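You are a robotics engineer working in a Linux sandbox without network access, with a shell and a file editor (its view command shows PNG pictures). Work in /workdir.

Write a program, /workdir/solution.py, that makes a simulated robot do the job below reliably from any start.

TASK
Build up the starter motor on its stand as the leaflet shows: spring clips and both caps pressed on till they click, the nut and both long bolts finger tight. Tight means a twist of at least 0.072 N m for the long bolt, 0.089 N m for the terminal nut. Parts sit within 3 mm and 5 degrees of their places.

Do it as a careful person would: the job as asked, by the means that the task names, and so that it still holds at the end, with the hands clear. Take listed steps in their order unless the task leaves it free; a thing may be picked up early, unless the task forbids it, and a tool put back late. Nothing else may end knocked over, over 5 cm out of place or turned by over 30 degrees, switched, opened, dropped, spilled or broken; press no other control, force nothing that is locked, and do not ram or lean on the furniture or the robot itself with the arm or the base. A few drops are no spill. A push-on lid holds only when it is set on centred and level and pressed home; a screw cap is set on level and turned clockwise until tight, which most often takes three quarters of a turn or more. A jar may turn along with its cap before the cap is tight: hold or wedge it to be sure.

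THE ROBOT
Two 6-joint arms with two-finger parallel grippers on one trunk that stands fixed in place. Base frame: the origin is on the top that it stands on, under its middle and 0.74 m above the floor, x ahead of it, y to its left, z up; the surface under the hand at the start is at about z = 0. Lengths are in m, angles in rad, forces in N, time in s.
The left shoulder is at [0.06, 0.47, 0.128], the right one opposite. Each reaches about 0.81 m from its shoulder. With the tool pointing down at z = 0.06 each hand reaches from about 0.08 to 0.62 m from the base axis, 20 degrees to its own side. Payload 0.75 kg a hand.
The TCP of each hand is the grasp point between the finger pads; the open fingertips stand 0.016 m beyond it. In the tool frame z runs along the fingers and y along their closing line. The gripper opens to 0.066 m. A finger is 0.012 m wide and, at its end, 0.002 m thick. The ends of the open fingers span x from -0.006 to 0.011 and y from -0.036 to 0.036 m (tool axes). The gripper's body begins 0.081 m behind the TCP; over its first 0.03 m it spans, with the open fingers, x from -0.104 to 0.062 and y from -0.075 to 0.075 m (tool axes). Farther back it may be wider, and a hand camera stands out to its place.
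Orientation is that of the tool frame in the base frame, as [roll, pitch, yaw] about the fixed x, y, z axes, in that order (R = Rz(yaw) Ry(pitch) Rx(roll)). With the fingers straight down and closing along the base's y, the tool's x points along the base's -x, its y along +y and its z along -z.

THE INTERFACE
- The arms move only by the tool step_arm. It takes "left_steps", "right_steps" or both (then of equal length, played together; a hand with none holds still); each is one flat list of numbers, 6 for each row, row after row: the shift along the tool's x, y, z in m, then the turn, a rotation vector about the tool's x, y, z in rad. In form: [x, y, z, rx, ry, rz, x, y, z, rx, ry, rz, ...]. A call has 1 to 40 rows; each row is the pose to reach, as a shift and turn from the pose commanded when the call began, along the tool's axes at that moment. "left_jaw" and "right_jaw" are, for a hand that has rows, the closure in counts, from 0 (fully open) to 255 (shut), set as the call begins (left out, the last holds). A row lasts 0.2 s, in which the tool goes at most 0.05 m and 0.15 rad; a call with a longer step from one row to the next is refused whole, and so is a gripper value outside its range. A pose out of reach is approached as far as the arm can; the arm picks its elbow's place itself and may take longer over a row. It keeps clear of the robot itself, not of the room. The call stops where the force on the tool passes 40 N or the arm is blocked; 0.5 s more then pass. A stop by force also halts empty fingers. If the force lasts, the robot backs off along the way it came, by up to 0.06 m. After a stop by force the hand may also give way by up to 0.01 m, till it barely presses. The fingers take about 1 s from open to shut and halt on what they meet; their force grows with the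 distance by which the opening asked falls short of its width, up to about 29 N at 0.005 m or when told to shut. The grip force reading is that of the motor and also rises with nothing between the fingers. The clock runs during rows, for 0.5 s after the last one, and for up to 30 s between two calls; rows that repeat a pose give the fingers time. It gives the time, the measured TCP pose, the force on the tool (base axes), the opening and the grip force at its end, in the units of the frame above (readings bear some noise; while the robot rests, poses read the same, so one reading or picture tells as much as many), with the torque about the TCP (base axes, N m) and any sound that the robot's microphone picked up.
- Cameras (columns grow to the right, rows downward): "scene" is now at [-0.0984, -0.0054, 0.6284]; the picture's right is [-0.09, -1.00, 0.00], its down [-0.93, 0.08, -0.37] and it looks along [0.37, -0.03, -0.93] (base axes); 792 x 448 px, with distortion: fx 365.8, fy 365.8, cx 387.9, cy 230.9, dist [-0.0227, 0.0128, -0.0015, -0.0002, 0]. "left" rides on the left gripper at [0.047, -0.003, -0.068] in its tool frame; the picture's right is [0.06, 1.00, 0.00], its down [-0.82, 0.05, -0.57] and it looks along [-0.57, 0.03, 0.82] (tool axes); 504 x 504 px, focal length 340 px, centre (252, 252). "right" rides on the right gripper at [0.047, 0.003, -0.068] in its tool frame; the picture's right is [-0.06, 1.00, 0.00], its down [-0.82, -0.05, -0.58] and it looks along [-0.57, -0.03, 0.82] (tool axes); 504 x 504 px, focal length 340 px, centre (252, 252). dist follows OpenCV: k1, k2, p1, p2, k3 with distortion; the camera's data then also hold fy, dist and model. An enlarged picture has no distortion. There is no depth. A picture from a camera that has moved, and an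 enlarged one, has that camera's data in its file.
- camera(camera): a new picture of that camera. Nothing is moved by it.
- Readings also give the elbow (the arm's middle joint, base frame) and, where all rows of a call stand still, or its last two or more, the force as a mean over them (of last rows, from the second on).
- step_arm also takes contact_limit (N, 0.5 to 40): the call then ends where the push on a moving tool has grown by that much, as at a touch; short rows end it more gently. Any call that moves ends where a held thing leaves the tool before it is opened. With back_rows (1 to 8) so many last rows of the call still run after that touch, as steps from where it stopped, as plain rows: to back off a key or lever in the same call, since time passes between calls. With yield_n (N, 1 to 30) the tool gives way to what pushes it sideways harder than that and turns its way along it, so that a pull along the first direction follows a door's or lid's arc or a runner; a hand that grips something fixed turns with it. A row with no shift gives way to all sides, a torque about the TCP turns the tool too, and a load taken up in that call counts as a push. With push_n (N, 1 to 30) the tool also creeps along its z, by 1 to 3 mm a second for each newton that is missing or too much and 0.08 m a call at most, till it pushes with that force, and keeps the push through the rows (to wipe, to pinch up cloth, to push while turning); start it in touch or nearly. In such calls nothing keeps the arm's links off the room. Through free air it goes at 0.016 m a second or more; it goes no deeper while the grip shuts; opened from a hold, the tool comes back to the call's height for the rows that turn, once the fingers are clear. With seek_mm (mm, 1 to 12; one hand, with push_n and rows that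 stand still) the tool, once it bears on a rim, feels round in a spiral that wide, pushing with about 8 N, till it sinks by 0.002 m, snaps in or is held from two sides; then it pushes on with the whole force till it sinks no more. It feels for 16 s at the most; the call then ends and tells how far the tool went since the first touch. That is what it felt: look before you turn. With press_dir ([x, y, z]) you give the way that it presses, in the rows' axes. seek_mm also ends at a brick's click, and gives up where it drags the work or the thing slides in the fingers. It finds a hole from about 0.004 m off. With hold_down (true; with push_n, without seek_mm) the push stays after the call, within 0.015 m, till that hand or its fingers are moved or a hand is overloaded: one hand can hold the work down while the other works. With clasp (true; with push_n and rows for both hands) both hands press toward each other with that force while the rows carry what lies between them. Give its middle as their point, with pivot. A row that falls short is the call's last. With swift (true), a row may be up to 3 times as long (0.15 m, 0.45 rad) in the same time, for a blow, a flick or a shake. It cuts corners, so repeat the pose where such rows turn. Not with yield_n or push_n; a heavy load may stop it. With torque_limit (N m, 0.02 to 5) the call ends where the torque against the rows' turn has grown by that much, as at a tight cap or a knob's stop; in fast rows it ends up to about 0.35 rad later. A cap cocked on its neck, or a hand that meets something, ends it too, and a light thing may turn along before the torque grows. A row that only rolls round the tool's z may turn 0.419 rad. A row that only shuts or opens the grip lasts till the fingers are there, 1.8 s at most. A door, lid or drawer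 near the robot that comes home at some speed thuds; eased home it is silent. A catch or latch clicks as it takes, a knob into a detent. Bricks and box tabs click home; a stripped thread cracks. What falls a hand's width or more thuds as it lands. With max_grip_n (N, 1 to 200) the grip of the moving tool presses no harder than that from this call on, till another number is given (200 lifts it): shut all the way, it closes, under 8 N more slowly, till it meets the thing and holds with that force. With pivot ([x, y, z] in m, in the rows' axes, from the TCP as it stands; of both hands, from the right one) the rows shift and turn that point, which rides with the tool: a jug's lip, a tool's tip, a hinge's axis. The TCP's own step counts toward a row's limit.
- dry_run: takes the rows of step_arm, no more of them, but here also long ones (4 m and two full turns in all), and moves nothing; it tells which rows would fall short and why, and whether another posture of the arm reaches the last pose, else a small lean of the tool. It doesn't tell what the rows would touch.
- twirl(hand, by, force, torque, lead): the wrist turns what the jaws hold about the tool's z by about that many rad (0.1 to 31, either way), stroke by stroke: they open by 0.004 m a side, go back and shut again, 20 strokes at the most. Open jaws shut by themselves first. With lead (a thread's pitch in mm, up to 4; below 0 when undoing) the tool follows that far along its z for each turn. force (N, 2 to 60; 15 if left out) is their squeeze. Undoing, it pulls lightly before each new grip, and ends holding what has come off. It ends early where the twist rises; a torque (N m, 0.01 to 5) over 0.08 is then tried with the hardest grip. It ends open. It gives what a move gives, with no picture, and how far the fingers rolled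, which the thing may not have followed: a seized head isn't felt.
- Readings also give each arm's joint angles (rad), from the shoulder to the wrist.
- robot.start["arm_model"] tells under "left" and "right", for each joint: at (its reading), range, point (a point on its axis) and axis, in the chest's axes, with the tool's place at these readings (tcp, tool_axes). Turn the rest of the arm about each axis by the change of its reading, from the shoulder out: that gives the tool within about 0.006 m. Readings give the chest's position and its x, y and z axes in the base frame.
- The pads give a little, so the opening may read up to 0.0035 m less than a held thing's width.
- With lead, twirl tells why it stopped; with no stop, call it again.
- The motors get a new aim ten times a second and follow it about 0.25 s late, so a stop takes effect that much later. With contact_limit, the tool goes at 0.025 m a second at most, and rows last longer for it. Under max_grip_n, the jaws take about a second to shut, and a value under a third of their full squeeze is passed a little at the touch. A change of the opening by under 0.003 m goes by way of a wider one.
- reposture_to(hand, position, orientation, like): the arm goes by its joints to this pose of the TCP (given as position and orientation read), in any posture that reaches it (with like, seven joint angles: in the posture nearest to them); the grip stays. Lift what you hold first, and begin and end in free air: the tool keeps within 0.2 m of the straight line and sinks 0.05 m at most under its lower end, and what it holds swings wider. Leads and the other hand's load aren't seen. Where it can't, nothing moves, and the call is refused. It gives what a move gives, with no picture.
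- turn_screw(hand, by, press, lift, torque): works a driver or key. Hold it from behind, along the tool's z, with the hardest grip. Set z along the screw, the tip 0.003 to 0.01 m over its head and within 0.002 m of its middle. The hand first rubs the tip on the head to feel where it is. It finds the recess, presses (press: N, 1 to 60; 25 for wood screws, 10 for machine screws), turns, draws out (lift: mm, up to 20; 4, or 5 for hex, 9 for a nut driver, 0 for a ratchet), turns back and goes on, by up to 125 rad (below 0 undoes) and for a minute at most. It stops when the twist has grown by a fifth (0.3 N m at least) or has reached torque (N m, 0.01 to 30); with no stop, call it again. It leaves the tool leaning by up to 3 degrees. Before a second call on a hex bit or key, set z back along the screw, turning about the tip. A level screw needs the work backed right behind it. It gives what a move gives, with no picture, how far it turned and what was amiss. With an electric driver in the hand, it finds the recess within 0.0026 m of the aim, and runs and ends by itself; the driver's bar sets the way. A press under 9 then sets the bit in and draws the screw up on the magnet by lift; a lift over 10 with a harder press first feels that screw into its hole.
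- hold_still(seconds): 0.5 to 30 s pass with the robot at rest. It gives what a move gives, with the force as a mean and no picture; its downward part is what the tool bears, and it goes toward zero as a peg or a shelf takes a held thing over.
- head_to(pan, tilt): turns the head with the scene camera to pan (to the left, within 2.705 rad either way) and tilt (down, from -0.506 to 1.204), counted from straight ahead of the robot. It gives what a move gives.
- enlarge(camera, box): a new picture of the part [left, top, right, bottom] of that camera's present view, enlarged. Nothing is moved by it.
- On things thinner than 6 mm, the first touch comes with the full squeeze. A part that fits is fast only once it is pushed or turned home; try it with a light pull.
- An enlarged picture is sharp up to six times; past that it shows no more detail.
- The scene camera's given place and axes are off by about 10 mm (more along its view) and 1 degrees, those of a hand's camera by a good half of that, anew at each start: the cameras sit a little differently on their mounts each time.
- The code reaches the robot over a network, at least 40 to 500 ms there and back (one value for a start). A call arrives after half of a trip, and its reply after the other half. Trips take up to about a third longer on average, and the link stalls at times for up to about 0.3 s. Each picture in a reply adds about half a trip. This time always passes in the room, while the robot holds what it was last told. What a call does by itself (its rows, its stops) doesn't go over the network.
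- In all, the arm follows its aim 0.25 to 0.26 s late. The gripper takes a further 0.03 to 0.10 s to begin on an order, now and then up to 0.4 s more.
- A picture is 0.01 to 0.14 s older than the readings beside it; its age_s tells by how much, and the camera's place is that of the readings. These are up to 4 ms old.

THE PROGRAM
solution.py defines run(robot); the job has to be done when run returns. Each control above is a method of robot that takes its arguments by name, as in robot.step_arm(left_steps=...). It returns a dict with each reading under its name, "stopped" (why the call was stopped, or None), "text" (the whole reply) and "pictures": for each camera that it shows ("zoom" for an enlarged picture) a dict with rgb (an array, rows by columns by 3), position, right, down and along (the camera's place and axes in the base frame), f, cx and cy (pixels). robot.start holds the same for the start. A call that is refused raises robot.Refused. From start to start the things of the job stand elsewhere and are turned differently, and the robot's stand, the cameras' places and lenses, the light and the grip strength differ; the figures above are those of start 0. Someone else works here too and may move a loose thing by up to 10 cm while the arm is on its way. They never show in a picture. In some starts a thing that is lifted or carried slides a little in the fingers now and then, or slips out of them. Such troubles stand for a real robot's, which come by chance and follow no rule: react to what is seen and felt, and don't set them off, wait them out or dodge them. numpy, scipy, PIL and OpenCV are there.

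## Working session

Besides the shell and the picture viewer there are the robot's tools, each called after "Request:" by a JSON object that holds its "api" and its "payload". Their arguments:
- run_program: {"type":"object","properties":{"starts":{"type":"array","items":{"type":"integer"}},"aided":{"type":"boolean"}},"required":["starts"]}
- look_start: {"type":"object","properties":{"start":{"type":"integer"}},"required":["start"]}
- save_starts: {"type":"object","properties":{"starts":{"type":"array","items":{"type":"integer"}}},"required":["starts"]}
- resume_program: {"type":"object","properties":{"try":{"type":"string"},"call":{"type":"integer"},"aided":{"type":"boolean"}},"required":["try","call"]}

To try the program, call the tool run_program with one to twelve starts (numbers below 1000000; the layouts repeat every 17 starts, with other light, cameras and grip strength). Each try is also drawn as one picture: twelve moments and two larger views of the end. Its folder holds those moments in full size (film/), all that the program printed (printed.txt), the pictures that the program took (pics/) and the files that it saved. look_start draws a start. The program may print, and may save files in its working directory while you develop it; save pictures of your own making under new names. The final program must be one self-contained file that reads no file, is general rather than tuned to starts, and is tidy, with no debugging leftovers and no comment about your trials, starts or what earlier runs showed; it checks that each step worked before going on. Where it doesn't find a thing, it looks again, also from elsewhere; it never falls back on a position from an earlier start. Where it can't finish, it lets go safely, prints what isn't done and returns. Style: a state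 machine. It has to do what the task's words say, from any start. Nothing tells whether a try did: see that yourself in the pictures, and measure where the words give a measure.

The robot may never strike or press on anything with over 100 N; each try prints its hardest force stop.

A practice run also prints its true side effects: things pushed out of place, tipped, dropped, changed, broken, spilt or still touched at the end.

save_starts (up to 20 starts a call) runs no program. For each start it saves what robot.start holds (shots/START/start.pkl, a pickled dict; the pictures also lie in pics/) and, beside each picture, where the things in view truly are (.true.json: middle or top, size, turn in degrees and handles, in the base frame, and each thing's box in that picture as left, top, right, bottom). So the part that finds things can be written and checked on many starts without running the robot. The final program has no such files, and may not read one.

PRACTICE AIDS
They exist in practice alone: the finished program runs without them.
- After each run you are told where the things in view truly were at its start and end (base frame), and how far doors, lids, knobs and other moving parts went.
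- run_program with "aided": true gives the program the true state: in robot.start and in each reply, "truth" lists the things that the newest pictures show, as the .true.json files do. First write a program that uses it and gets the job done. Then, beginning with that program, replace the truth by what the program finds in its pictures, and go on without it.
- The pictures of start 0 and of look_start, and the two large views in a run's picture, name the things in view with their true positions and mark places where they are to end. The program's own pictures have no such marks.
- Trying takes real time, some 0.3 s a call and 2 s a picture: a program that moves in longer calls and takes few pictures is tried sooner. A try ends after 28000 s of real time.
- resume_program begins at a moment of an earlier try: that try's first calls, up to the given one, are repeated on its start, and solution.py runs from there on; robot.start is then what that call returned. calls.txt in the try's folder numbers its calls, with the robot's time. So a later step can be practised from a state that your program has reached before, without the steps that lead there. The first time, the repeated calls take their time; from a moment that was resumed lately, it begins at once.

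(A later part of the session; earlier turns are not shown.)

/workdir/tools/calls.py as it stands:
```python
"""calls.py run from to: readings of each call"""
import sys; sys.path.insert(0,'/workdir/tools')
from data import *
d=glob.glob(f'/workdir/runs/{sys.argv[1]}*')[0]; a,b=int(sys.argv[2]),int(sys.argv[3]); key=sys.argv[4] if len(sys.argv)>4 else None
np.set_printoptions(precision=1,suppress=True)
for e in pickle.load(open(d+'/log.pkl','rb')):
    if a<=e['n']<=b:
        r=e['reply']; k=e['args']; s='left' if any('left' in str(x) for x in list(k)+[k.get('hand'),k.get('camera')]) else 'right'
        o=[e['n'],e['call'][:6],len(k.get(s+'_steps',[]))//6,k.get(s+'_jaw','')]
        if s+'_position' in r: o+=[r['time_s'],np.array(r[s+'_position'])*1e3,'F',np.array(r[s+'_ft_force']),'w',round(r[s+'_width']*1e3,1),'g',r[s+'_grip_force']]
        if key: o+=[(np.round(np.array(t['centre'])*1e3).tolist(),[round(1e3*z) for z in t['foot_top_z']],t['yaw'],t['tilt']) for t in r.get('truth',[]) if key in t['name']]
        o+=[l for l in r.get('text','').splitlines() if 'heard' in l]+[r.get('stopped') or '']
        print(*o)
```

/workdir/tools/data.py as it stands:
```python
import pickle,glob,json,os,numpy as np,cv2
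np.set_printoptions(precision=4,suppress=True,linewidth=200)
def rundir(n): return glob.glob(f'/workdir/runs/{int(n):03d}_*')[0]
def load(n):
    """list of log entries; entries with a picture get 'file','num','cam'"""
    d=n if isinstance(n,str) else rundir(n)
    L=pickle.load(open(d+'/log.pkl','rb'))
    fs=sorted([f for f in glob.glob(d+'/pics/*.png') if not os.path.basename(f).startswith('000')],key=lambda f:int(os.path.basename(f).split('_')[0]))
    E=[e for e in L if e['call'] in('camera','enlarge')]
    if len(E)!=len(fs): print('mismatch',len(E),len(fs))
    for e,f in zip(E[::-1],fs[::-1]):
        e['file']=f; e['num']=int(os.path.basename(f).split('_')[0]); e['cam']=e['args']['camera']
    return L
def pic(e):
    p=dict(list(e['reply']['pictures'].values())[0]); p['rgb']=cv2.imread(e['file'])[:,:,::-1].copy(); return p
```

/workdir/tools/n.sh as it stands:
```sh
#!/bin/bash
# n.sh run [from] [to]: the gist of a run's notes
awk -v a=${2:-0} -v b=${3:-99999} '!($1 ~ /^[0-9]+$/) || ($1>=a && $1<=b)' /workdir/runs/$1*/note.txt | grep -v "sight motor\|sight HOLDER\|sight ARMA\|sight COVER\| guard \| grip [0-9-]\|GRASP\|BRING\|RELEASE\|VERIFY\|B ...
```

```bash
cd /workdir && for s in 97 98 83; do echo "== $s"; n=$(grep -m1 "left the tool" runs/032_start$s/note.txt | awk '{print $1}'); tools/n.sh 032_start$s $((n-8)) $((n+14)) | cut -c1-250; python tools/calls.py 032_start$s $((n-3)) $((n+1)); done
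```

```text
== 97

152 grips 13.5 left 0.0 66.0 True
154 part [1.3 -0.5 0. -0. -0. 0.3] [-15.6 337.6 0. ] 0
157 lowered [-0.2 0.9 -1. ]
158 grasped 56.7
159 STOPPED step_arm stopped in row 5 (left hand): the held thing left the tool; the commanded pose is now the measured one
160 trouble the left arm stopped short: stopped in row 5 (left hand): the held thing left the tool; the commanded pose is now the measured one | [302s] RECOVER
164 [307s] SURVEY
168 survey [] | [309s] CHOOSE brush holder | [309s] EXAMINE | [309s] PLAN
171 grips 10.5 left 0.0 66.0 True
173 part [1.3 -0.3 -0. -0. -0. 0.2] [-14.9 339.2 -0. ] 0
156 step_a 3  296.0 [174.9 342.8  28.9] F [2.  1.7 7.5] w 65.3 g 0.1 
157 step_a 3  297.4 [173.8 342.1  24.7] F [-0.5 -2.   8.8] w 65.3 g 0.0 
158 step_a 1 255 299.0 [174.1 342.3  24.5] F [-1.8 -1.2  0.6] w 56.7 g 29.8 
159 step_a 5  301.5 [176.4 342.3  54.5] F [ 2.4 -1.1  0.7] w 0.0 g 23.3 stopped in row 5 (left hand): the held thing left the tool; the commanded pose is now the measured one
160 repost 0  302.5 [176.4 342.3  54.5] F [ 2.6 -1.7  0.3] w 0.0 g 23.1 
== 98

234 stage 5.0 [-0.7 -0.6 -4.4]
235 pushed 5.0 [-0.6 -0.7 -4.4] | missed [-0.2 -0.3] 9.4 [-0.8 -1.2]
237 held NUT 0.52 117 [-1.8 0. -2.3 0.2 2.3 0.6] | hold 8.1 [-0.2 -0. -0.1 0. 0.2 0.1] | align [-0.3 0.2 4.3] [0.3 0. 0. ]
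238 entry [-0.2 0.5 0.6]
239 stage 10.5 [-0.4 -0.2 -1. ]
240 stage 5.0 [-0.6 -1. -4.8]
241 pushed 5.0 [-0.7 -1. -4.8] | trouble the terminal nut does not go in | [386s] RECOVER
242 STOPPED step_arm stopped in row 4 (right hand): the held thing left the tool; the commanded pose is now the measured one
243 trouble the right arm stopped short: stopped in row 4 (right hand): the held thing left the tool; the commanded pose is now the measured one | [389s] RECOVER
247 [393s] INSPECT
251 inspected 0.6 453 [0.5 0.7 6.8 1.2 -0.6 1.1] | inspected 0.6 453 [0.5 0.7 6.8 1.4 -0.9 0.7] | [400s] TIGHTEN
252 range -2.9 2.9
239 step_a 3  383.1 [180.4 -59.2 182. ] F [ 3.5 11.5  5.8] w 11.8 g 24.6 
240 step_a 3  384.6 [180.6 -58.7 180.3] F [ 4.2 12.7 10.2] w 11.8 g 24.9 
241 step_a 5  386.3 [180.6 -58.8 180.3] F [ 4.  11.1 10.1] w 11.8 g 24.9 
242 step_a 4  387.9 [180.4 -57.  198.1] F [0.4 1.1 1.7] w 0.0 g 18.7 stopped in row 4 (right hand): the held thing left the tool; the commanded pose is now the measured one
243 repost 0  388.8 [180.4 -57.  198.1] F [-0.2 -2.3 -3.8] w 0.0 g 18.8 
== 83

631 [1057s] CHOOSE long bolt | [1057s] EXAMINE | [1057s] PLAN
632 grips 13.5 right 16.2 30 True
634 sight BOLT 0.66 150 [-0.1 0.4 0.2 -0.2 0.1 6.5] | part [-0.1 0.4 0.1 -0.2 0.1 6.5] [75.2 -314.7 3.9] 3
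636 lowered [2.8 0.2 2.7]
637 grasped 9.4
638 STOPPED step_arm stopped in row 8 (right hand): the held thing left the tool; the commanded pose is now the measured one
639 trouble the right arm stopped short: stopped in row 8 (right hand): the held thing left the tool; the commanded pose is now the measured one | [1070s] RECOVER
643 [1073s] SURVEY
647 survey [] | [1075s] CHOOSE long bolt | [1075s] EXAMINE | [1075s] PLAN
648 grips 13.5 right 17.0 30 True
650 sight BOLT 0.66 148 [2.8 0.8 -0.5 0.5 -0.8 -0.8] | part [2.5 0.8 -0.2 0.4 -0.7 -0.8] [77.2 -314.5 3.5] 3
635 step_a 4  1063.5 [ 260.9 -318.6  136. ] F [-0.8  0.2  6.1] w 30.0 g 0.0 
636 step_a 4  1065.0 [ 259.  -316.   125.7] F [ 1.1 -0.9  5.9] w 30.0 g 0.1 
637 step_a 1 255 1066.4 [ 259.1 -315.9  125.7] F [7.2 3.9 5.9] w 9.4 g 20.4 
638 step_a 8  1068.8 [ 258.7 -317.9  188.2] F [0.2 1.6 2. ] w 0.0 g 15.7 stopped in row 8 (right hand): the held thing left the tool; the commanded pose is now the measured one
639 repost 0  1069.7 [ 258.7 -318.   188.1] F [3.3 1.4 5.4] w 0.0 g 15.5 
```

```bash
cd /workdir && n=$(grep -m1 "missed the brush" runs/032_start86/note.txt | awk '{print $1}'); tools/n.sh 032_start86 $((n-10)) $((n+135)) | cut -c1-250 | grep -v "^[0-9]* held\|^[0-9]* stage\|^[0-9]* entry\|^[0-9]* lowered"
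```

```text
521 grips -28.2 right 34.4 66.0 False
523 sight BRUSH 0.56 81 [0.6 -1.8 -0.1 -0.1 -0.1 -2.7] | part [0.5 -1.7 -0. -0. -0. -2.6] [-67.9 -374.9 -0. ] 73
527 grasped 20.5 | trouble the fingers missed the brush | [763s] RECOVER
531 [766s] SURVEY
535 survey [] | [769s] CHOOSE brush | [769s] EXAMINE
537 lies 2/-151:0.76x147 91/80:0.35x147 91/-106:0.45x147 90/19:0.34x147 90/-161:0.35x148 178/29:0.76x147 2/-152:0.75x147 | sight BRUSH 0.7 147 [0.3 -0.4 -1.4 -0.2 -0.3 0.1] | part [0. 0. 0. 0. 0. 0.] [-67.3 -375.2 -0.1] 75 | [783s] PLAN
551 grips -25.4 right 22.9 66.0 False
553 sight BRUSH 0.7 70 [0.1 0.6 -0.1 -0.1 -0. -3.1] | part [0.1 0.7 0. -0. 0. -3.1] [-68. -374.9 -0.1] 72
555 trouble the right arm stopped short: out of reach | [802s] RECOVER
559 [804s] SURVEY
563 survey [] | [807s] CHOOSE brush | [807s] EXAMINE | [807s] PLAN
575 trouble the brush is out of reach | [819s] RECOVER
579 [822s] SURVEY
583 survey [] | [823s] CHOOSE brush | [823s] EXAMINE | [823s] PLAN
594 trouble the brush is out of reach | [836s] RECOVER
598 [839s] SURVEY
602 survey [] | [840s] CHOOSE brush | [840s] EXAMINE
605 lies 3/-149:0.75x147 89/75:0.44x147 91/-105:0.44x147 91/115:0.29x147 91/-62:0.34x147 177/31:0.75x147 3/-149:0.75x147 | sight BRUSH 0.68 147 [-0.5 0.3 -1.5 0.2 0.4 10. ] | part [0. 0. 0. 0. 0. 0.] [-67.4 -375.9 -0.1] 75 | [854s] PLAN
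622 grips -33.3 right 34.4 66.0 False
624 sight BRUSH 0.53 81 [0.6 0.2 -0.1 -0. -0.1 -1.7] | part [0.5 0.2 -0. -0. -0. -1.7] [-67.4 -375.4 -0.1] 73
628 grasped 6.7
629 [878s] SET_DOWN
630 landing [145.9 -269.7 22.4] 34.4 0.1
638 [893s] EXAMINE
640 lies 0/-140:0.80x147 90/53:0.49x147 90/-127:0.49x147 90/35:0.49x148 90/-145:0.49x148 180/40:0.80x147 0/-144:0.80x147 | sight BRUSH 0.8 147 [-0. 0. -0.3 -0. -0. -10. ] | part [0. 0. 0. 0. 0. 0.] [-45.8 -284.8 -0. ] 60 | [896s] PLAN
641 grips 13.5 right 0.0 28 True
643 sight BRUSH 0.78 148 [-0.2 0.5 0.4 -0. -0. 0.1] | part [-0.1 0.5 0. -0. 0. 0.1] [-46.2 -284.6 0. ] 60
647 grasped 6.7
648 [909s] SIZE_UP
662 sight BRUSH 0.76 106 [-1.8 0.6 1.4 -0.9 0.7 -1. ] | verify felt [0.2 -0.3 0.3 -0. -0.2 179.7] seen [0.1 -0.9 -1.2 -1.2 -0.2 178.9] | [925s] CHOOSE spring clip | [925s] EXAMINE | [925s] PLAN
```

```bash
cd /workdir && for s in 97 104; do echo "== $s"; n=$(grep -m1 "stopped short: out of reach" runs/032_start$s/note.txt | awk '{print $1}'); tools/n.sh 032_start$s $((n-6)) $((n+24)) | cut -c1-200; python tools/calls.py 032_start$s $((n-3)) $((n+1)); grep -A3 "^$((n-1)) " runs/032_start$s/note.txt | cut -c1-400 | head -5; done
```

```text
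== 97

503 grips -10.4 right 22.9 66.0 False
505 sight CLIP 0.64 110 [0.3 0.5 0.2 0. -0. -6.6] | part [0.2 0.5 0. 0. 0. 3.4] [-127.1 -360.3 0. ] 83
507 trouble the right arm stopped short: out of reach | [948s] RECOVER
511 [952s] SURVEY
515 survey [] | [955s] CHOOSE spring clip | [955s] EXAMINE
518 lies 1/-127:0.49x241 90/171:0.32x285 90/-101:0.36x257 90/166:0.34x286 90/-22:0.37x286 178/177:0.38x257 1/-128:0.49x241 | sight CLIP 0.48 241 [-0.1 0.1 0.2 -0.1 -0. -10.1] | part [0. 0. 0. 0. 0. 0.
521 grips -17.8 right 34.4 66.0 False
523 sight CLIP 0.66 100 [0.8 -0.1 -0.4 -0.1 -0. 1.6] | part [0.8 -0.1 -0. -0. -0. 1.6] [-127.2 -360.4 0. ] 83
526 lowered [-0.2 -0.9 -0.4]
527 grasped 19.4 | trouble the fingers missed the spring clip | [992s] RECOVER
531 [996s] SURVEY
504 step_a 14 0 945.3 [  62.1 -341.    61.3] F [ 1.2 11.4 -0.9] w 65.4 g 0.1 
505 camera 0  
506 step_a 4  947.2 [  62.6 -340.3   58. ] F [0.7 1.4 7.1] w 65.4 g 0.0 
507 repost 0  948.2 [  62.5 -340.4   57.8] F [ 0.6  1.9 -0.9] w 65.4 g 0.0 
508 camera 0  
506   said: right hand out of reach, approached as far as the arm can: row 1 (row 1: the arm would meet the robot's body; short by 0.005 m and 0.017 rad)
507   trouble the right arm stopped short: out of reach
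507 [948s] RECOVER 
511 [952s] SURVEY 
== 104

851 held RED_CAP 0.58 60 [0. 0.1 -1. 0.2 -0.1 0. ] | hold 0.3 [-0. -0. -0.1 0. -0. -0. ] | align [0.6 0.3 3.3] [0.4 0.2 -0.2]
852 entry [-0.1 -0.1 0.9]
853 stage 5.5 [-0.1 0.1 -4. ]
854 pushed 5.5 [0.4 0.7 -2.8] | trouble the red cap does not go in | [1576s] RECOVER
855 [1577s] SIZE_UP
857 trouble the right arm stopped short: out of reach | [1583s] RECOVER
858 [1585s] SET_DOWN
859 landing [155.8 -253.2 20.2] 25.2 0.1
863 lowered [-0.7 0.4 -0.1]
867 [1603s] EXAMINE
869 lies 1/-175:0.76x125 90/114:0.44x104 90/-153:0.51x125 179/14:0.62x152 1/-172:0.76x125 | sight RED_CAP 0.74 125 [-0.9 -0.3 -0.9 -0.1 -0.1 1.1] | part [0. 0. 0. 0. 0. 0.] [-23.8 -264. -0. ] 3 | [160
870 grips 13.5 right 0.0 35 True
872 sight RED_CAP 0.7 123 [-0.8 0.1 0.1 0.2 -0.1 0. ] | part [-0.8 0.1 0. 0. -0. 0. ] [-24.7 -264. -0. ] 3
875 lowered [0. -0.5 -0.4]
876 grasped 14.2
877 [1625s] SIZE_UP
878 held RED_CAP 0.67 78 [0.7 0.6 0. 0.6 -0.5 0. ] | hold 1.5 [0.5 0.4 0.3 0.3 -0.2 0. ]
880 held RED_CAP 0.61 81 [-0.1 -0.2 0.1 -0.5 0.3 -0. ] | hold 0.3 [-0. -0. -0. -0.1 0.1 -0. ] | align [-0.7 1.9 -5. ] [0.5 0. 0. ]
854 step_a 5  1575.5 [199.3 -78.8 171.8] F [ 2.6  6.1 10.3] w 14.1 g 23.7 
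855 step_a 3  1577.0 [198.5 -78.8 181.5] F [ -6.5 -17.9  -6.6] w 14.1 g 24.4 
856 step_a 14  1581.9 [  57.7 -344.3   60.2] F [-1.2  7.   0.9] w 14.1 g 23.5 
857 repost 0  1583.0 [  57.6 -344.5   60.2] F [-0.8 -0.4  0.6] w 14.1 g 23.7 
858 step_a 4  1584.7 [  55.4 -328.6   80.1] F [ 1.4 -8.6 -3.6] w 14.1 g 24.2 
856   said: right hand out of reach, approached as far as the arm can: row 12 (row 12: the arm would meet the robot's body; short by 0.01 m and 0.0 rad)
857   trouble the right arm stopped short: out of reach
857 [1583s] RECOVER 
858 [1585s] SET_DOWN 
```

```bash
cd /workdir && cat src/10_geom.py src/20_shape.py src/40_vision.py; cat tools/mk.py
```

```text
import re
from contextlib import suppress
from dataclasses import dataclass
from functools import cached_property, lru_cache
from itertools import islice, product

import cv2
import numpy as np
from scipy.optimize import linear_sum_assignment
from scipy.spatial import ConvexHull
from scipy.spatial.transform import Rotation
from scipy.stats import siegelslopes


# ---------------------------------------------------------------- poses (lengths in mm)

def pose(at=(0, 0, 0), turn=(0, 0, 0)):
    """A 4 x 4 pose from a place and a rotation vector."""
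    T = np.eye(4)
    T[:3, :3] = cv2.Rodrigues(np.array(turn, float))[0]
    T[:3, 3] = at
    return T


def flat(x, y, z=0.0, yaw=0.0):
    return pose((x, y, z), (0, 0, yaw))


def turns(degrees):
    return [flat(0, 0, 0, yaw) for yaw in np.radians(degrees)]


def inv(T):
    U = np.eye(4)
    U[:3, :3] = T[:3, :3].T
    U[:3, 3] = -T[:3, :3].T @ T[:3, 3]
    return U


def apply(T, points):
    return np.asarray(points, float) @ T[:3, :3].T + T[:3, 3]


def rotvec(R):
    return Rotation.from_matrix(R[:3, :3]).as_rotvec()


def twist(T):
    return np.r_[T[:3, 3], rotvec(T)]


def yaw_of(T):
    return float(np.arctan2(T[1, 0] - T[0, 1], T[0, 0] + T[1, 1]))


def tilt_of(T):
    return float(np.arccos(np.clip(T[2, 2], -1, 1)))


def wrap(angle, period=2 * np.pi):
    return (angle + period / 2) % period - period / 2


def spread(*sizes):
    """A pose covariance from three lengths (mm) and three angles (degrees)."""
    return np.diag(np.r_[sizes[:3], np.radians(sizes[3:])] ** 2)


def carried(cov, T):
    """A pose covariance of frame B as one of frame A, where T is B as seen from A."""
    A = carry_over(T)
    return A @ cov @ A.T


def carry_over(T):
    """Maps a small shift and turn of frame B into frame A, where T is B as seen from A."""
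    R, (x, y, z) = T[:3, :3], T[:3, 3]
    A = np.zeros((6, 6))
    A[:3, :3] = A[3:, 3:] = R
    A[:3, 3:] = np.array([[0, -z, y], [z, 0, -x], [-y, x, 0]]) @ R
    return A


# ---------------------------------------------------------------- shapes

class Shape:
    """The edges of a thing, for finding it, and its solids, for telling what it hides."""

    def __init__(self, spacing=1.5):
        self.spacing = spacing
        self.points, self.tangents = np.zeros((0, 3)), np.zeros((0, 3))
        self.walls, self.tubes, self.blocks = [], [], []

    def _count(self, length, least):
        return max(least, int(length / self.spacing))

    def _add(self, points, tangents):
        self.points = np.vstack([self.points, points])
        self.tangents = np.vstack([self.tangents, tangents])

    def ring(self, r, z, at=(0, 0)):
        n = self._count(2 * np.pi * r, 16)
        a = (np.arange(n) + 0.5) * 2 * np.pi / n
        c, s, o = np.cos(a), np.sin(a), np.zeros(n)
        self._add(np.c_[at[0] + r * c, at[1] + r * s, z + o], np.c_[-s, c, o])

    def line(self, a, b):
        a, b = np.array(a, float), np.array(b, float)
        length = np.linalg.norm(b - a)
        n = self._count(length, 2)
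        self._add(a + np.outer((np.arange(n) + 0.7) / (n + 0.4), b - a), np.tile((b - a) / length, (n, 1)))

    def outline(self, corners):
        for a, b in zip(corners, corners[1:]):
            self.line(a, b)

    def tube(self, r, z0, z1, bore=0.0, at=(0, 0), outline=True):
        self.tubes.append((at[0], at[1], z0, z1, bore, r))
        if outline:
            n = self._count(z1 - z0, 2)
            self.walls += [(at[0], at[1], z0 + (z1 - z0) * (i + 0.7) / (n + 0.4), r) for i in range(n)]

    def turned(self, rings=(), walls=(), fill=(), at=(0, 0)):
        """Adds a round body: its rings (r, z), its walls and its unseen fill (r, z0, z1 and any bore)."""
        for ring in rings:
            self.ring(*ring, at=at)
        for wall in walls:
            self.tube(*wall, at=at)
        for solid in fill:
            self.tube(*solid, at=at, outline=False)
        return self

    def hull(self, corners):
        self.blocks.append(np.unique(ConvexHull(corners).equations.round(6), axis=0))

    def prism(self, corners, z0, z1, edges="tbs"):
        """A convex upright prism; edges names which of its top, bottom and side edges show."""
        corners = [tuple(c) for c in corners]
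        self.hull([c + (z,) for c in corners for z in (z0, z1)])
        for a, b in zip(corners, corners[1:] + corners[:1]):
            if "t" in edges:
                self.line(a + (z1,), b + (z1,))
            if "b" in edges:
                self.line(a + (z0,), b + (z0,))
            if "s" in edges:
                self.line(a + (z0,), a + (z1,))

    def box(self, x0, x1, y0, y1, z0, z1, edges="tbs", yaw=0.0):
        corners = apply(flat(0, 0, 0, yaw), [(x0, y0, 0), (x1, y0, 0), (x1, y1, 0), (x0, y1, 0)])
        self.prism(corners[:, :2], z0, z1, edges)

    def hexagon(self, flats, z0, z1, at=(0, 0), edges="tbs", yaw=0.0):
        a = yaw + np.arange(6) * np.pi / 3
        self.prism(np.c_[np.cos(a), np.sin(a)] * flats / np.sqrt(3) + at, z0, z1, edges)

    def add(self, other, T):
        """Takes in another shape that stands upright at T."""
        T = flat(*T[:3, 3], yaw_of(T))
        R, t = T[:3, :3], T[:3, 3]
        self._add(apply(T, other.points), other.tangents @ R.T)
        self.walls += [(*apply(T, wall[:3]), wall[3]) for wall in other.walls]
        self.tubes += [(*apply(T, tube[:3]), tube[3] + t[2], *tube[4:]) for tube in other.tubes]
        self.blocks += [np.c_[faces[:, :3] @ R.T, faces[:, 3] - faces[:, :3] @ R.T @ t] for faces in other.blocks]

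    def outside(self):
        """A few points on its outside."""
        a = np.arange(8) * np.pi / 4
        rims = [np.c_[x + r * np.cos(a), y + r * np.sin(a), z + 0 * a] for x, y, z0, z1, _, r in self.tubes for z in (z0, z1)]
        return np.vstack(rims + [self.points[::len(self.points) // 30 + 1]])

    def edges(self, eye):
        """Points and directions of all edges, with the outlines of round walls as seen from eye."""
        if not self.walls:
            return self.points, self.tangents
        w = np.array(self.walls)
        to_eye = eye[:2] - w[:, :2]
        aside = np.arccos(np.clip(w[:, 3] / np.linalg.norm(to_eye, axis=1), -1, 1))
        heading = np.arctan2(to_eye[:, 1], to_eye[:, 0])
        rims = [np.c_[w[:, 0] + w[:, 3] * np.cos(a), w[:, 1] + w[:, 3] * np.sin(a), w[:, 2]]
                for a in (heading - aside, heading + aside)]
        return np.vstack([self.points] + rims), np.vstack([self.tangents, np.tile((0, 0, 1.0), (2 * len(w), 1))])

    def hides(self, points, eye, grow=-0.05):
        """Which points lie behind this thing as seen from eye, with its solids grown by so much."""
        ray = eye - points
        length = np.linalg.norm(ray, axis=1)
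        ray = ray / length[:, None]
        ray[np.abs(ray) < 1e-9] = 1e-9
        hidden = np.zeros(len(points), bool)
        if self.tubes:
            x, y, z0, z1, bore, r = np.array(self.tubes).T[:, :, None]
            a, b = (z0 - grow - points[:, 2]) / ray[:, 2], (z1 + grow - points[:, 2]) / ray[:, 2]
            enter, leave = np.maximum(np.minimum(a, b), 0), np.minimum(np.maximum(a, b), length)
            dx, dy, level = points[:, 0] - x, points[:, 1] - y, ray[:, 0] ** 2 + ray[:, 1] ** 2
            nearest = -(dx * ray[:, 0] + dy * ray[:, 1]) / level
            miss = dx ** 2 + dy ** 2 - nearest ** 2 * level

            def within(radius):
                half = np.sqrt(np.maximum(radius ** 2 - miss, 0) / level)
                return np.maximum(np.minimum(nearest + half, leave) - np.maximum(nearest - half, enter), 0)
            hidden |= (within(r + grow) - within(np.maximum(bore - grow, 0) * (bore > 0)) > 0.05).any(0)
        for faces in self.blocks:
            rate = ray @ faces[:, :3].T
            rate[np.abs(rate) < 1e-9] = 1e-9
            t = (grow - faces[:, 3] - points @ faces[:, :3].T) / rate
            enter = np.maximum(np.where(rate < 0, t, -np.inf).max(1), 0)
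            hidden |= np.minimum(np.where(rate > 0, t, np.inf).min(1), length) - enter > 0.05
        return hidden


# ---------------------------------------------------------------- fitting shapes to pictures

class View:
    """One picture with its camera; T is the camera's pose in whatever frame the caller works in."""

    def __init__(self, picture, T=None):
        self.rgb = picture["rgb"]
        self.f, self.centre = float(picture["f"]), np.array([picture["cx"], picture["cy"]]) - 0.5
        self.size = np.array(self.rgb.shape[1::-1])
        self.T = T
        if T is None:
            self.T = np.eye(4)
            axes = np.c_[picture["right"], picture["down"], picture["along"]]
            self.T[:3, :3] = Rotation.from_matrix(axes).as_matrix()
            self.T[:3, 3] = 1000 * np.asarray(picture["position"])
        self.tone = cv2.GaussianBlur(np.log(self.rgb.astype(np.float32) + 24), (0, 0), 0.7)
        self.slopes = {}

    @cached_property
    def tint(self):
        """Each pixel's redness, blueness and brightness, beside those of the green table."""
        red, green, blue = self.tone.transpose(2, 0, 1)
        tint = np.dstack([red - green, blue - green, green])
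        some = tint[::4, ::4].reshape(-1, 3)
        some = some[some[:, 0] <= np.percentile(some[:, 0], 10) + 0.05]
        return tint - np.median(some, axis=0)

    @cached_property
    def covered(self):
        """How surely each pixel shows something else than the table."""
        red, blue, light = self.tint.transpose(2, 0, 1)
        return np.clip(np.maximum(np.hypot(red, blue) / 0.07 - 0.8, -light / 0.15 - 3.3), 0, 1).astype(np.float32)

    @cached_property
    def table(self):
        """Which pixels lie within the outline of the table."""
        bare = cv2.morphologyEx((self.covered < 0.1).astype(np.uint8), cv2.MORPH_OPEN, np.ones((5, 5), np.uint8))
        outline = max(cv2.findContours(bare, cv2.RETR_EXTERNAL, cv2.CHAIN_APPROX_SIMPLE)[0], key=cv2.contourArea)
        return cv2.erode(cv2.fillConvexPoly(np.zeros_like(bare), cv2.convexHull(outline), 1), np.ones((5, 5), np.uint8))

    def project(self, points):
        c = apply(inv(self.T), points)
        return self.centre + self.f * c[..., :2] / np.maximum(c[..., 2:], 1.0)

    def on_level(self, pixel, z):
        """Where the ray through a pixel meets the level z."""
        ray = (np.asarray(pixel) - self.centre) / self.f @ self.T[:3, :2].T + self.T[:3, 2]
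        return self.T[:3, 3] + ray * (z - self.T[2, 3]) / np.minimum(ray[..., 2:], -0.05)

    def slope_maps(self, shrink):
        """How much each spot looks like an edge, for each of eight directions, in a shrunk picture."""
        if shrink not in self.slopes:
            size = tuple(int(n) // shrink for n in self.size)
            small = cv2.resize(self.tone[:size[1] * shrink, :size[0] * shrink], size, interpolation=cv2.INTER_AREA)
            gx, gy = (cv2.Sobel(small, cv2.CV_32F, d, 1 - d, scale=1 / 8) for d in (1, 0))
            maps = []
            for a in np.arange(8) * np.pi / 8:
                across = np.linalg.norm(gx * np.cos(a) + gy * np.sin(a), axis=2)
                along = np.linalg.norm(gy * np.cos(a) - gx * np.sin(a), axis=2)
                strength = np.maximum(across - 1.5 * along, 0)
                maps.append(cv2.GaussianBlur(strength / (strength + 0.04), (0, 0), 0.8))
            self.slopes[shrink] = np.array(maps, np.float32)
        return self.slopes[shrink]


class Trace:
    """The visible edge points of a shape in one view."""

    def __init__(self, view, shape, T, others=()):
        self.view = view
        eye = view.T[:3, 3]
        points, tangents = shape.edges(apply(inv(T), eye))
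        world = apply(T, points)
        pixels = view.project(world)
        keep = ((pixels > 3) & (pixels < view.size - 4)).all(1) & ((world - eye) @ view.T[:3, 2] > 15)
        index = np.flatnonzero(keep)
        index = index[~shape.hides(points[index], apply(inv(T), eye))]
        for other, U, grow in others:
            index = index[~other.hides(apply(inv(U), world[index]), apply(inv(U), eye), grow)]
        step = view.project(apply(T, points[index] + 0.1 * tangents[index])) - pixels[index]
        length = np.linalg.norm(step, axis=1)
        scale = view.f / np.linalg.norm(world[index] - eye, axis=1)
        plain = length > 0.025 * scale
        self.index, self.scale = index[plain], float(np.median(scale)) if len(index) else 1.0
        self.points, self.pixels = points[self.index], pixels[self.index]
        self.normals = (step[plain] / length[plain, None])[:, ::-1] * (1, -1)

    def search(self, reach):
        """Finds the picture's edges that cross each point's normal within reach pixels."""
        steps = np.arange(-int(reach) - 2, int(reach) + 3, dtype=float)
        along = self.normals[:, ::-1] * (1, -1)
        grid = self.pixels[:, None] + steps[:, None] * self.normals[:, None]
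        bands = [cv2.remap(self.view.tone, (grid + d * along[:, None]).astype(np.float32), None,
                           cv2.INTER_LINEAR, borderMode=cv2.BORDER_REPLICATE) for d in (-1.5, 0, 1.5)]
        profile = sum(bands) / 3
        across = np.linalg.norm(profile[:, 2:] - profile[:, :-2], axis=2) / 2
        aslant = np.linalg.norm(bands[2] - bands[0], axis=2)[:, 2:-2] / 3
        left, mid, right = across[:, :-2], across[:, 1:-1], across[:, 2:]
        strength = np.where((mid > left) & (mid >= right), np.maximum(mid - aslant - 0.006, 0), 0)
        offsets = steps[2:-2] + 0.5 * (left - right) / np.minimum(left - 2 * mid + right, -1e-9)
        best = np.argsort(-strength, axis=1)[:, :5]
        strength = np.take_along_axis(strength, best, 1)
        self.offsets = np.where(strength > 0, np.take_along_axis(offsets, best, 1), 0)
        self.weights = strength / (strength + 0.03)

    def pull(self, T, blur):
        """Each point's distance to its likely edge, that match's weight, and how the pose moves it."""
        M = inv(self.view.T) @ T
        c = apply(M, self.points)
        moved = ((self.view.centre + self.view.f * c[:, :2] / c[:, 2:] - self.pixels) * self.normals).sum(1)
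        gaps = self.offsets - moved[:, None]
        likely = self.weights * np.exp(-0.5 * (gaps / blur) ** 2)
        total = likely.sum(1)
        push = np.c_[self.normals, -(self.normals * c[:, :2]).sum(1) / c[:, 2]] * self.view.f / c[:, 2:] @ M[:3, :3]
        return ((likely * gaps).sum(1) / (total + 1e-9), total ** 2 / (total + 0.1) / np.maximum(total, 1),
                np.c_[push, np.cross(self.points, push)], likely.max(1))


@dataclass
class Fit:
    """A pose found in pictures."""
    prior: np.ndarray
    T: np.ndarray
    score: float = 0.0          # the share of its edges that show
    count: int = 0              # how many points of them are in view
    seen: np.ndarray = None     # the pose by the pictures alone
    doubt: np.ndarray = None    # and its covariance


def blend(prior, cov, seen, doubt):
    """The likeliest pose, given two estimates of it."""
    step = cov @ np.linalg.solve(cov + doubt, twist(inv(prior) @ seen))
    return prior @ pose(step[:3], step[3:])


def refine(views, shape, T, prior, cov, others=(), reaches=(6, 3, 2)):
    """Draws the shape's edges onto the pictures' edges, from T on, within what the prior pose allows."""
    firmness = np.linalg.inv(cov)
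    for reach in reaches:
        traces = [t for t in (Trace(view, shape, T, others) for view in views) if len(t.index) >= 6]
        if not traces:
            return Fit(prior, prior)
        for trace in traces:
            trace.search(reach + 1)
        for blur in np.linspace(reach * 0.6, max(reach * 0.3, 0.8), 5):
            H, g, shown, last = np.linalg.inv(spread(50, 50, 50, 30, 30, 30)), np.zeros(6), [], T
            for trace in traces:
                gap, weight, J, best = trace.pull(T, blur)
                weight = weight / (0.5 * blur) ** 2 / max(2.0, len(gap) / 60)
                H += J.T @ (J * weight[:, None])
                g += J.T @ (weight * gap)
                shown.append(best)
            step = np.linalg.solve(H + firmness, g - firmness @ twist(inv(prior) @ T))
            T = T @ pose(step[:3], step[3:])
    shown, step = np.concatenate(shown), np.linalg.solve(H, g)
    return Fit(prior, T, float(shown.mean()), len(shown), last @ pose(step[:3], step[3:]),
               np.linalg.inv(H) + model_doubt(traces[0].points, apply(inv(T), views[0].T[:3, 3])))


def model_doubt(points, eye):
    """What a shape's own small faults do to its fitted pose: mostly to its distance and its turn."""
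    middle = points.mean(0)
    size = np.sqrt(points.var(0).sum())
    angle = (0.08 + 0.6 / size) / size
    cov = np.diag([0.05 ** 2] * 3 + [angle ** 2] * 3)
    cov[:3, :3] += np.outer(eye - middle, eye - middle) * angle ** 2
    return carried(cov, pose(middle))


def slide(view, shape, T, radius, others=(), count=3):
    """Slides the shape's picture about within radius pixels; gives the best (score, shift) pairs."""
    trace = Trace(view, shape, T, others)
    if len(trace.index) < 6:
        return []
    shrink = int(np.clip(radius / 14, 1, 4))
    n = int(radius / shrink) + 1
    maps = view.slope_maps(shrink)
    some = np.linspace(0, len(trace.index) - 1, min(len(trace.index), 400)).astype(int)
    way = np.round(np.arctan2(trace.normals[some, 1], trace.normals[some, 0]) * 8 / np.pi).astype(int) % 8
    x, y = np.round((trace.pixels[some] + 0.5) / shrink - 0.5).astype(int).T
    steps = np.arange(-n, n + 1)
    rows, columns = np.clip(y[:, None] + steps, 0, maps.shape[1] - 1), np.clip(x[:, None] + steps, 0, maps.shape[2] - 1)
    score = maps[way[:, None, None], rows[:, :, None], columns[:, None, :]].mean(0)
    peaks = np.argwhere(score >= cv2.dilate(score, np.ones((5, 5), np.uint8)))
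    peaks = peaks[np.argsort(-score[tuple(peaks.T)])[:count]]
    return [(float(score[i, j]), shrink * np.array([steps[j], steps[i]], float)) for i, j in peaks]


def locate(views, shape, prior, cov, others=(), ways=(np.eye(4),), tries=3):
    """Searches round the prior pose, changed each of the given ways, and refines the likeliest places."""
    view, middle = views[0], shape.points.mean(0)
    found = []
    for way in ways:
        seed, doubt = prior @ way, carried(cov, inv(way))
        at = view.project(apply(seed, middle))
        J = np.array([(view.project(apply(seed @ pose(d[:3], d[3:]), middle)) - at) * 1e3 for d in np.eye(6) * 1e-3]).T
        blur = J @ doubt @ J.T + np.eye(2)
        radius = min(3 * np.sqrt(np.linalg.eigvalsh(blur)[-1]), 160)
        for score, shift in slide(view, shape, seed, radius, others, tries):
            step = doubt @ J.T @ np.linalg.solve(blur, shift)
            odd = shift @ np.linalg.solve(blur, shift)
            found.append((score / (1 + odd / 60), seed @ pose(step[:3], step[3:]), seed, doubt))
    found.sort(key=lambda one: -one[0])
    fits = [refine(views, shape, T, seed, doubt, others) for _, T, seed, doubt in found[:tries]]
    return max(fits, key=lambda fit: fit.score, default=Fit(prior, prior))


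def evidence(view, shape, T, others):
    """How much speaks for a pose, where another one would show more or fewer edges; edges that coincide count once."""
    trace = Trace(view, shape, T, others)
    if len(trace.index) < 6:
        return -np.inf
    trace.search(3)
    apart = trace.pixels[:, None] - trace.pixels
    alike = np.exp(-0.35 * (apart * trace.normals[:, None]).sum(2) ** 2 - 0.08 * (apart ** 2).sum(2))
    return ((trace.pull(T, 0.8)[3] - 0.35) / (alike * (np.abs(trace.normals @ trace.normals.T) > 0.8)).sum(1)).sum()


def patches(view, tint, radius, height):
    """Places on the table where the picture has a patch of this tint and size, the plainest first."""
    size = radius * view.f / np.linalg.norm(view.on_level(view.size / 2, 0) - view.T[:3, 3])
    like = view.covered * view.table / (1 + (((view.tint - tint) / (0.15, 0.15, 0.8)) ** 2).sum(2)).astype(np.float32)
    patch = cv2.GaussianBlur(like, (0, 0), 0.7 * size) - 0.8 * cv2.GaussianBlur(like, (0, 0), 1.6 * size)
    peaks = np.argwhere((patch >= cv2.dilate(patch, np.ones((2 * int(size) + 1,) * 2, np.uint8))) & (patch > 0.04))
    places = view.on_level(peaks[np.argsort(-patch[tuple(peaks.T)]), ::-1], height)
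    return [at for at in places if np.hypot(*at[:2]) < 570]


def lead_shows(view, T):
    """How plainly a brush at T shows the copper lead that alone tells its head from its foot."""
    def warmth(points):
        pixels = view.project(apply(T, points)).astype(np.float32)[None]
        return cv2.remap(view.tone[..., 0] - view.tone[..., 2], pixels, None, cv2.INTER_LINEAR, borderMode=cv2.BORDER_REPLICATE).mean()

    eye = apply(inv(T), view.T[:3, 3])
    if eye[2] < -0.12 * np.linalg.norm(eye):
        return 0.08
    return max(warmth(list(product((-1, 0, 1), (0,), (z,)))) - warmth(list(product((-4.3, 4.3), (-2.7, 2.7), (z,))))
               for z in (15.6, 16.1, 16.6))


def silhouette(view, shape, T):
    """How well the shape covers a patch on the table and no more than it, and that patch's tint."""
    pixels = view.project(apply(T, shape.edges(apply(inv(T), view.T[:3, 3]))[0]))
    framed = ((pixels > 0) & (pixels < view.size)).all(1).mean()
    rim = max(2, int(4 * view.f / np.linalg.norm(T[:3, 3] - view.T[:3, 3])))
    low, high = np.clip([pixels.min(0) - 2 * rim, pixels.max(0) + 2 * rim], 0, view.size - 1).astype(int)
    step = 1 + (high - low).max() // 70
    x, y = np.meshgrid(*(np.arange(a, b + 1, step) for a, b in zip(low, high)))
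    ground = view.on_level(np.c_[x.ravel(), y.ravel()], -1)
    inside = shape.hides(apply(inv(T), ground), apply(inv(T), view.T[:3, 3])).reshape(x.shape)
    if inside.sum() < 9:
        return 0.0, np.zeros(3)
    near = cv2.dilate(inside.astype(np.uint8), np.ones((2 * (rim // step + 1) + 1,) * 2, np.uint8)) > 0
    covered = view.covered[y, x]
    share = framed ** 2 * covered[inside].sum() / (inside.sum() + covered[near & ~inside].sum())
    return float(share), np.median(view.tint[y, x][inside], axis=0)
"""mk.py [--stop N] [--resume rundir call] [--extra file]: development build"""
import sys,glob,pickle,base64
a=sys.argv[1:]; src=''.join(open(f).read() for f in sorted(glob.glob('/workdir/src/[1-6]*.py')))+open('/workdir/tools/dev.py').read()
if '--stop' in a: src+=f"STOP=lambda job,state: len(STEPS)-len(job.todo)>={a[a.index('--stop')+1]}\n"
for i in [i for i,x in enumerate(a) if x=='--resume']:
    d,n=a[i+1:][:2]; d=glob.glob(f'/workdir/runs/{d}*')[0]; ck=pickle.load(open(d+'/ck.pkl','rb')); st,k,b=ck[int(n)]
    e=[e for e in pickle.load(open(d+'/log.pkl','rb')) if e['n']<=int(n) and 'left_position' in e['reply']][-1]['reply']
    src+=f"RESUME.append(({n},{st!r},{base64.b64encode(b)!r},{list(e['left_position'])+list(e['right_position'])}))\n"; print(d,n,st,k)
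if '--extra' in a: src+=open(a[a.index('--extra')+1]).read()
open('/workdir/solution.py','w').write(src)
```

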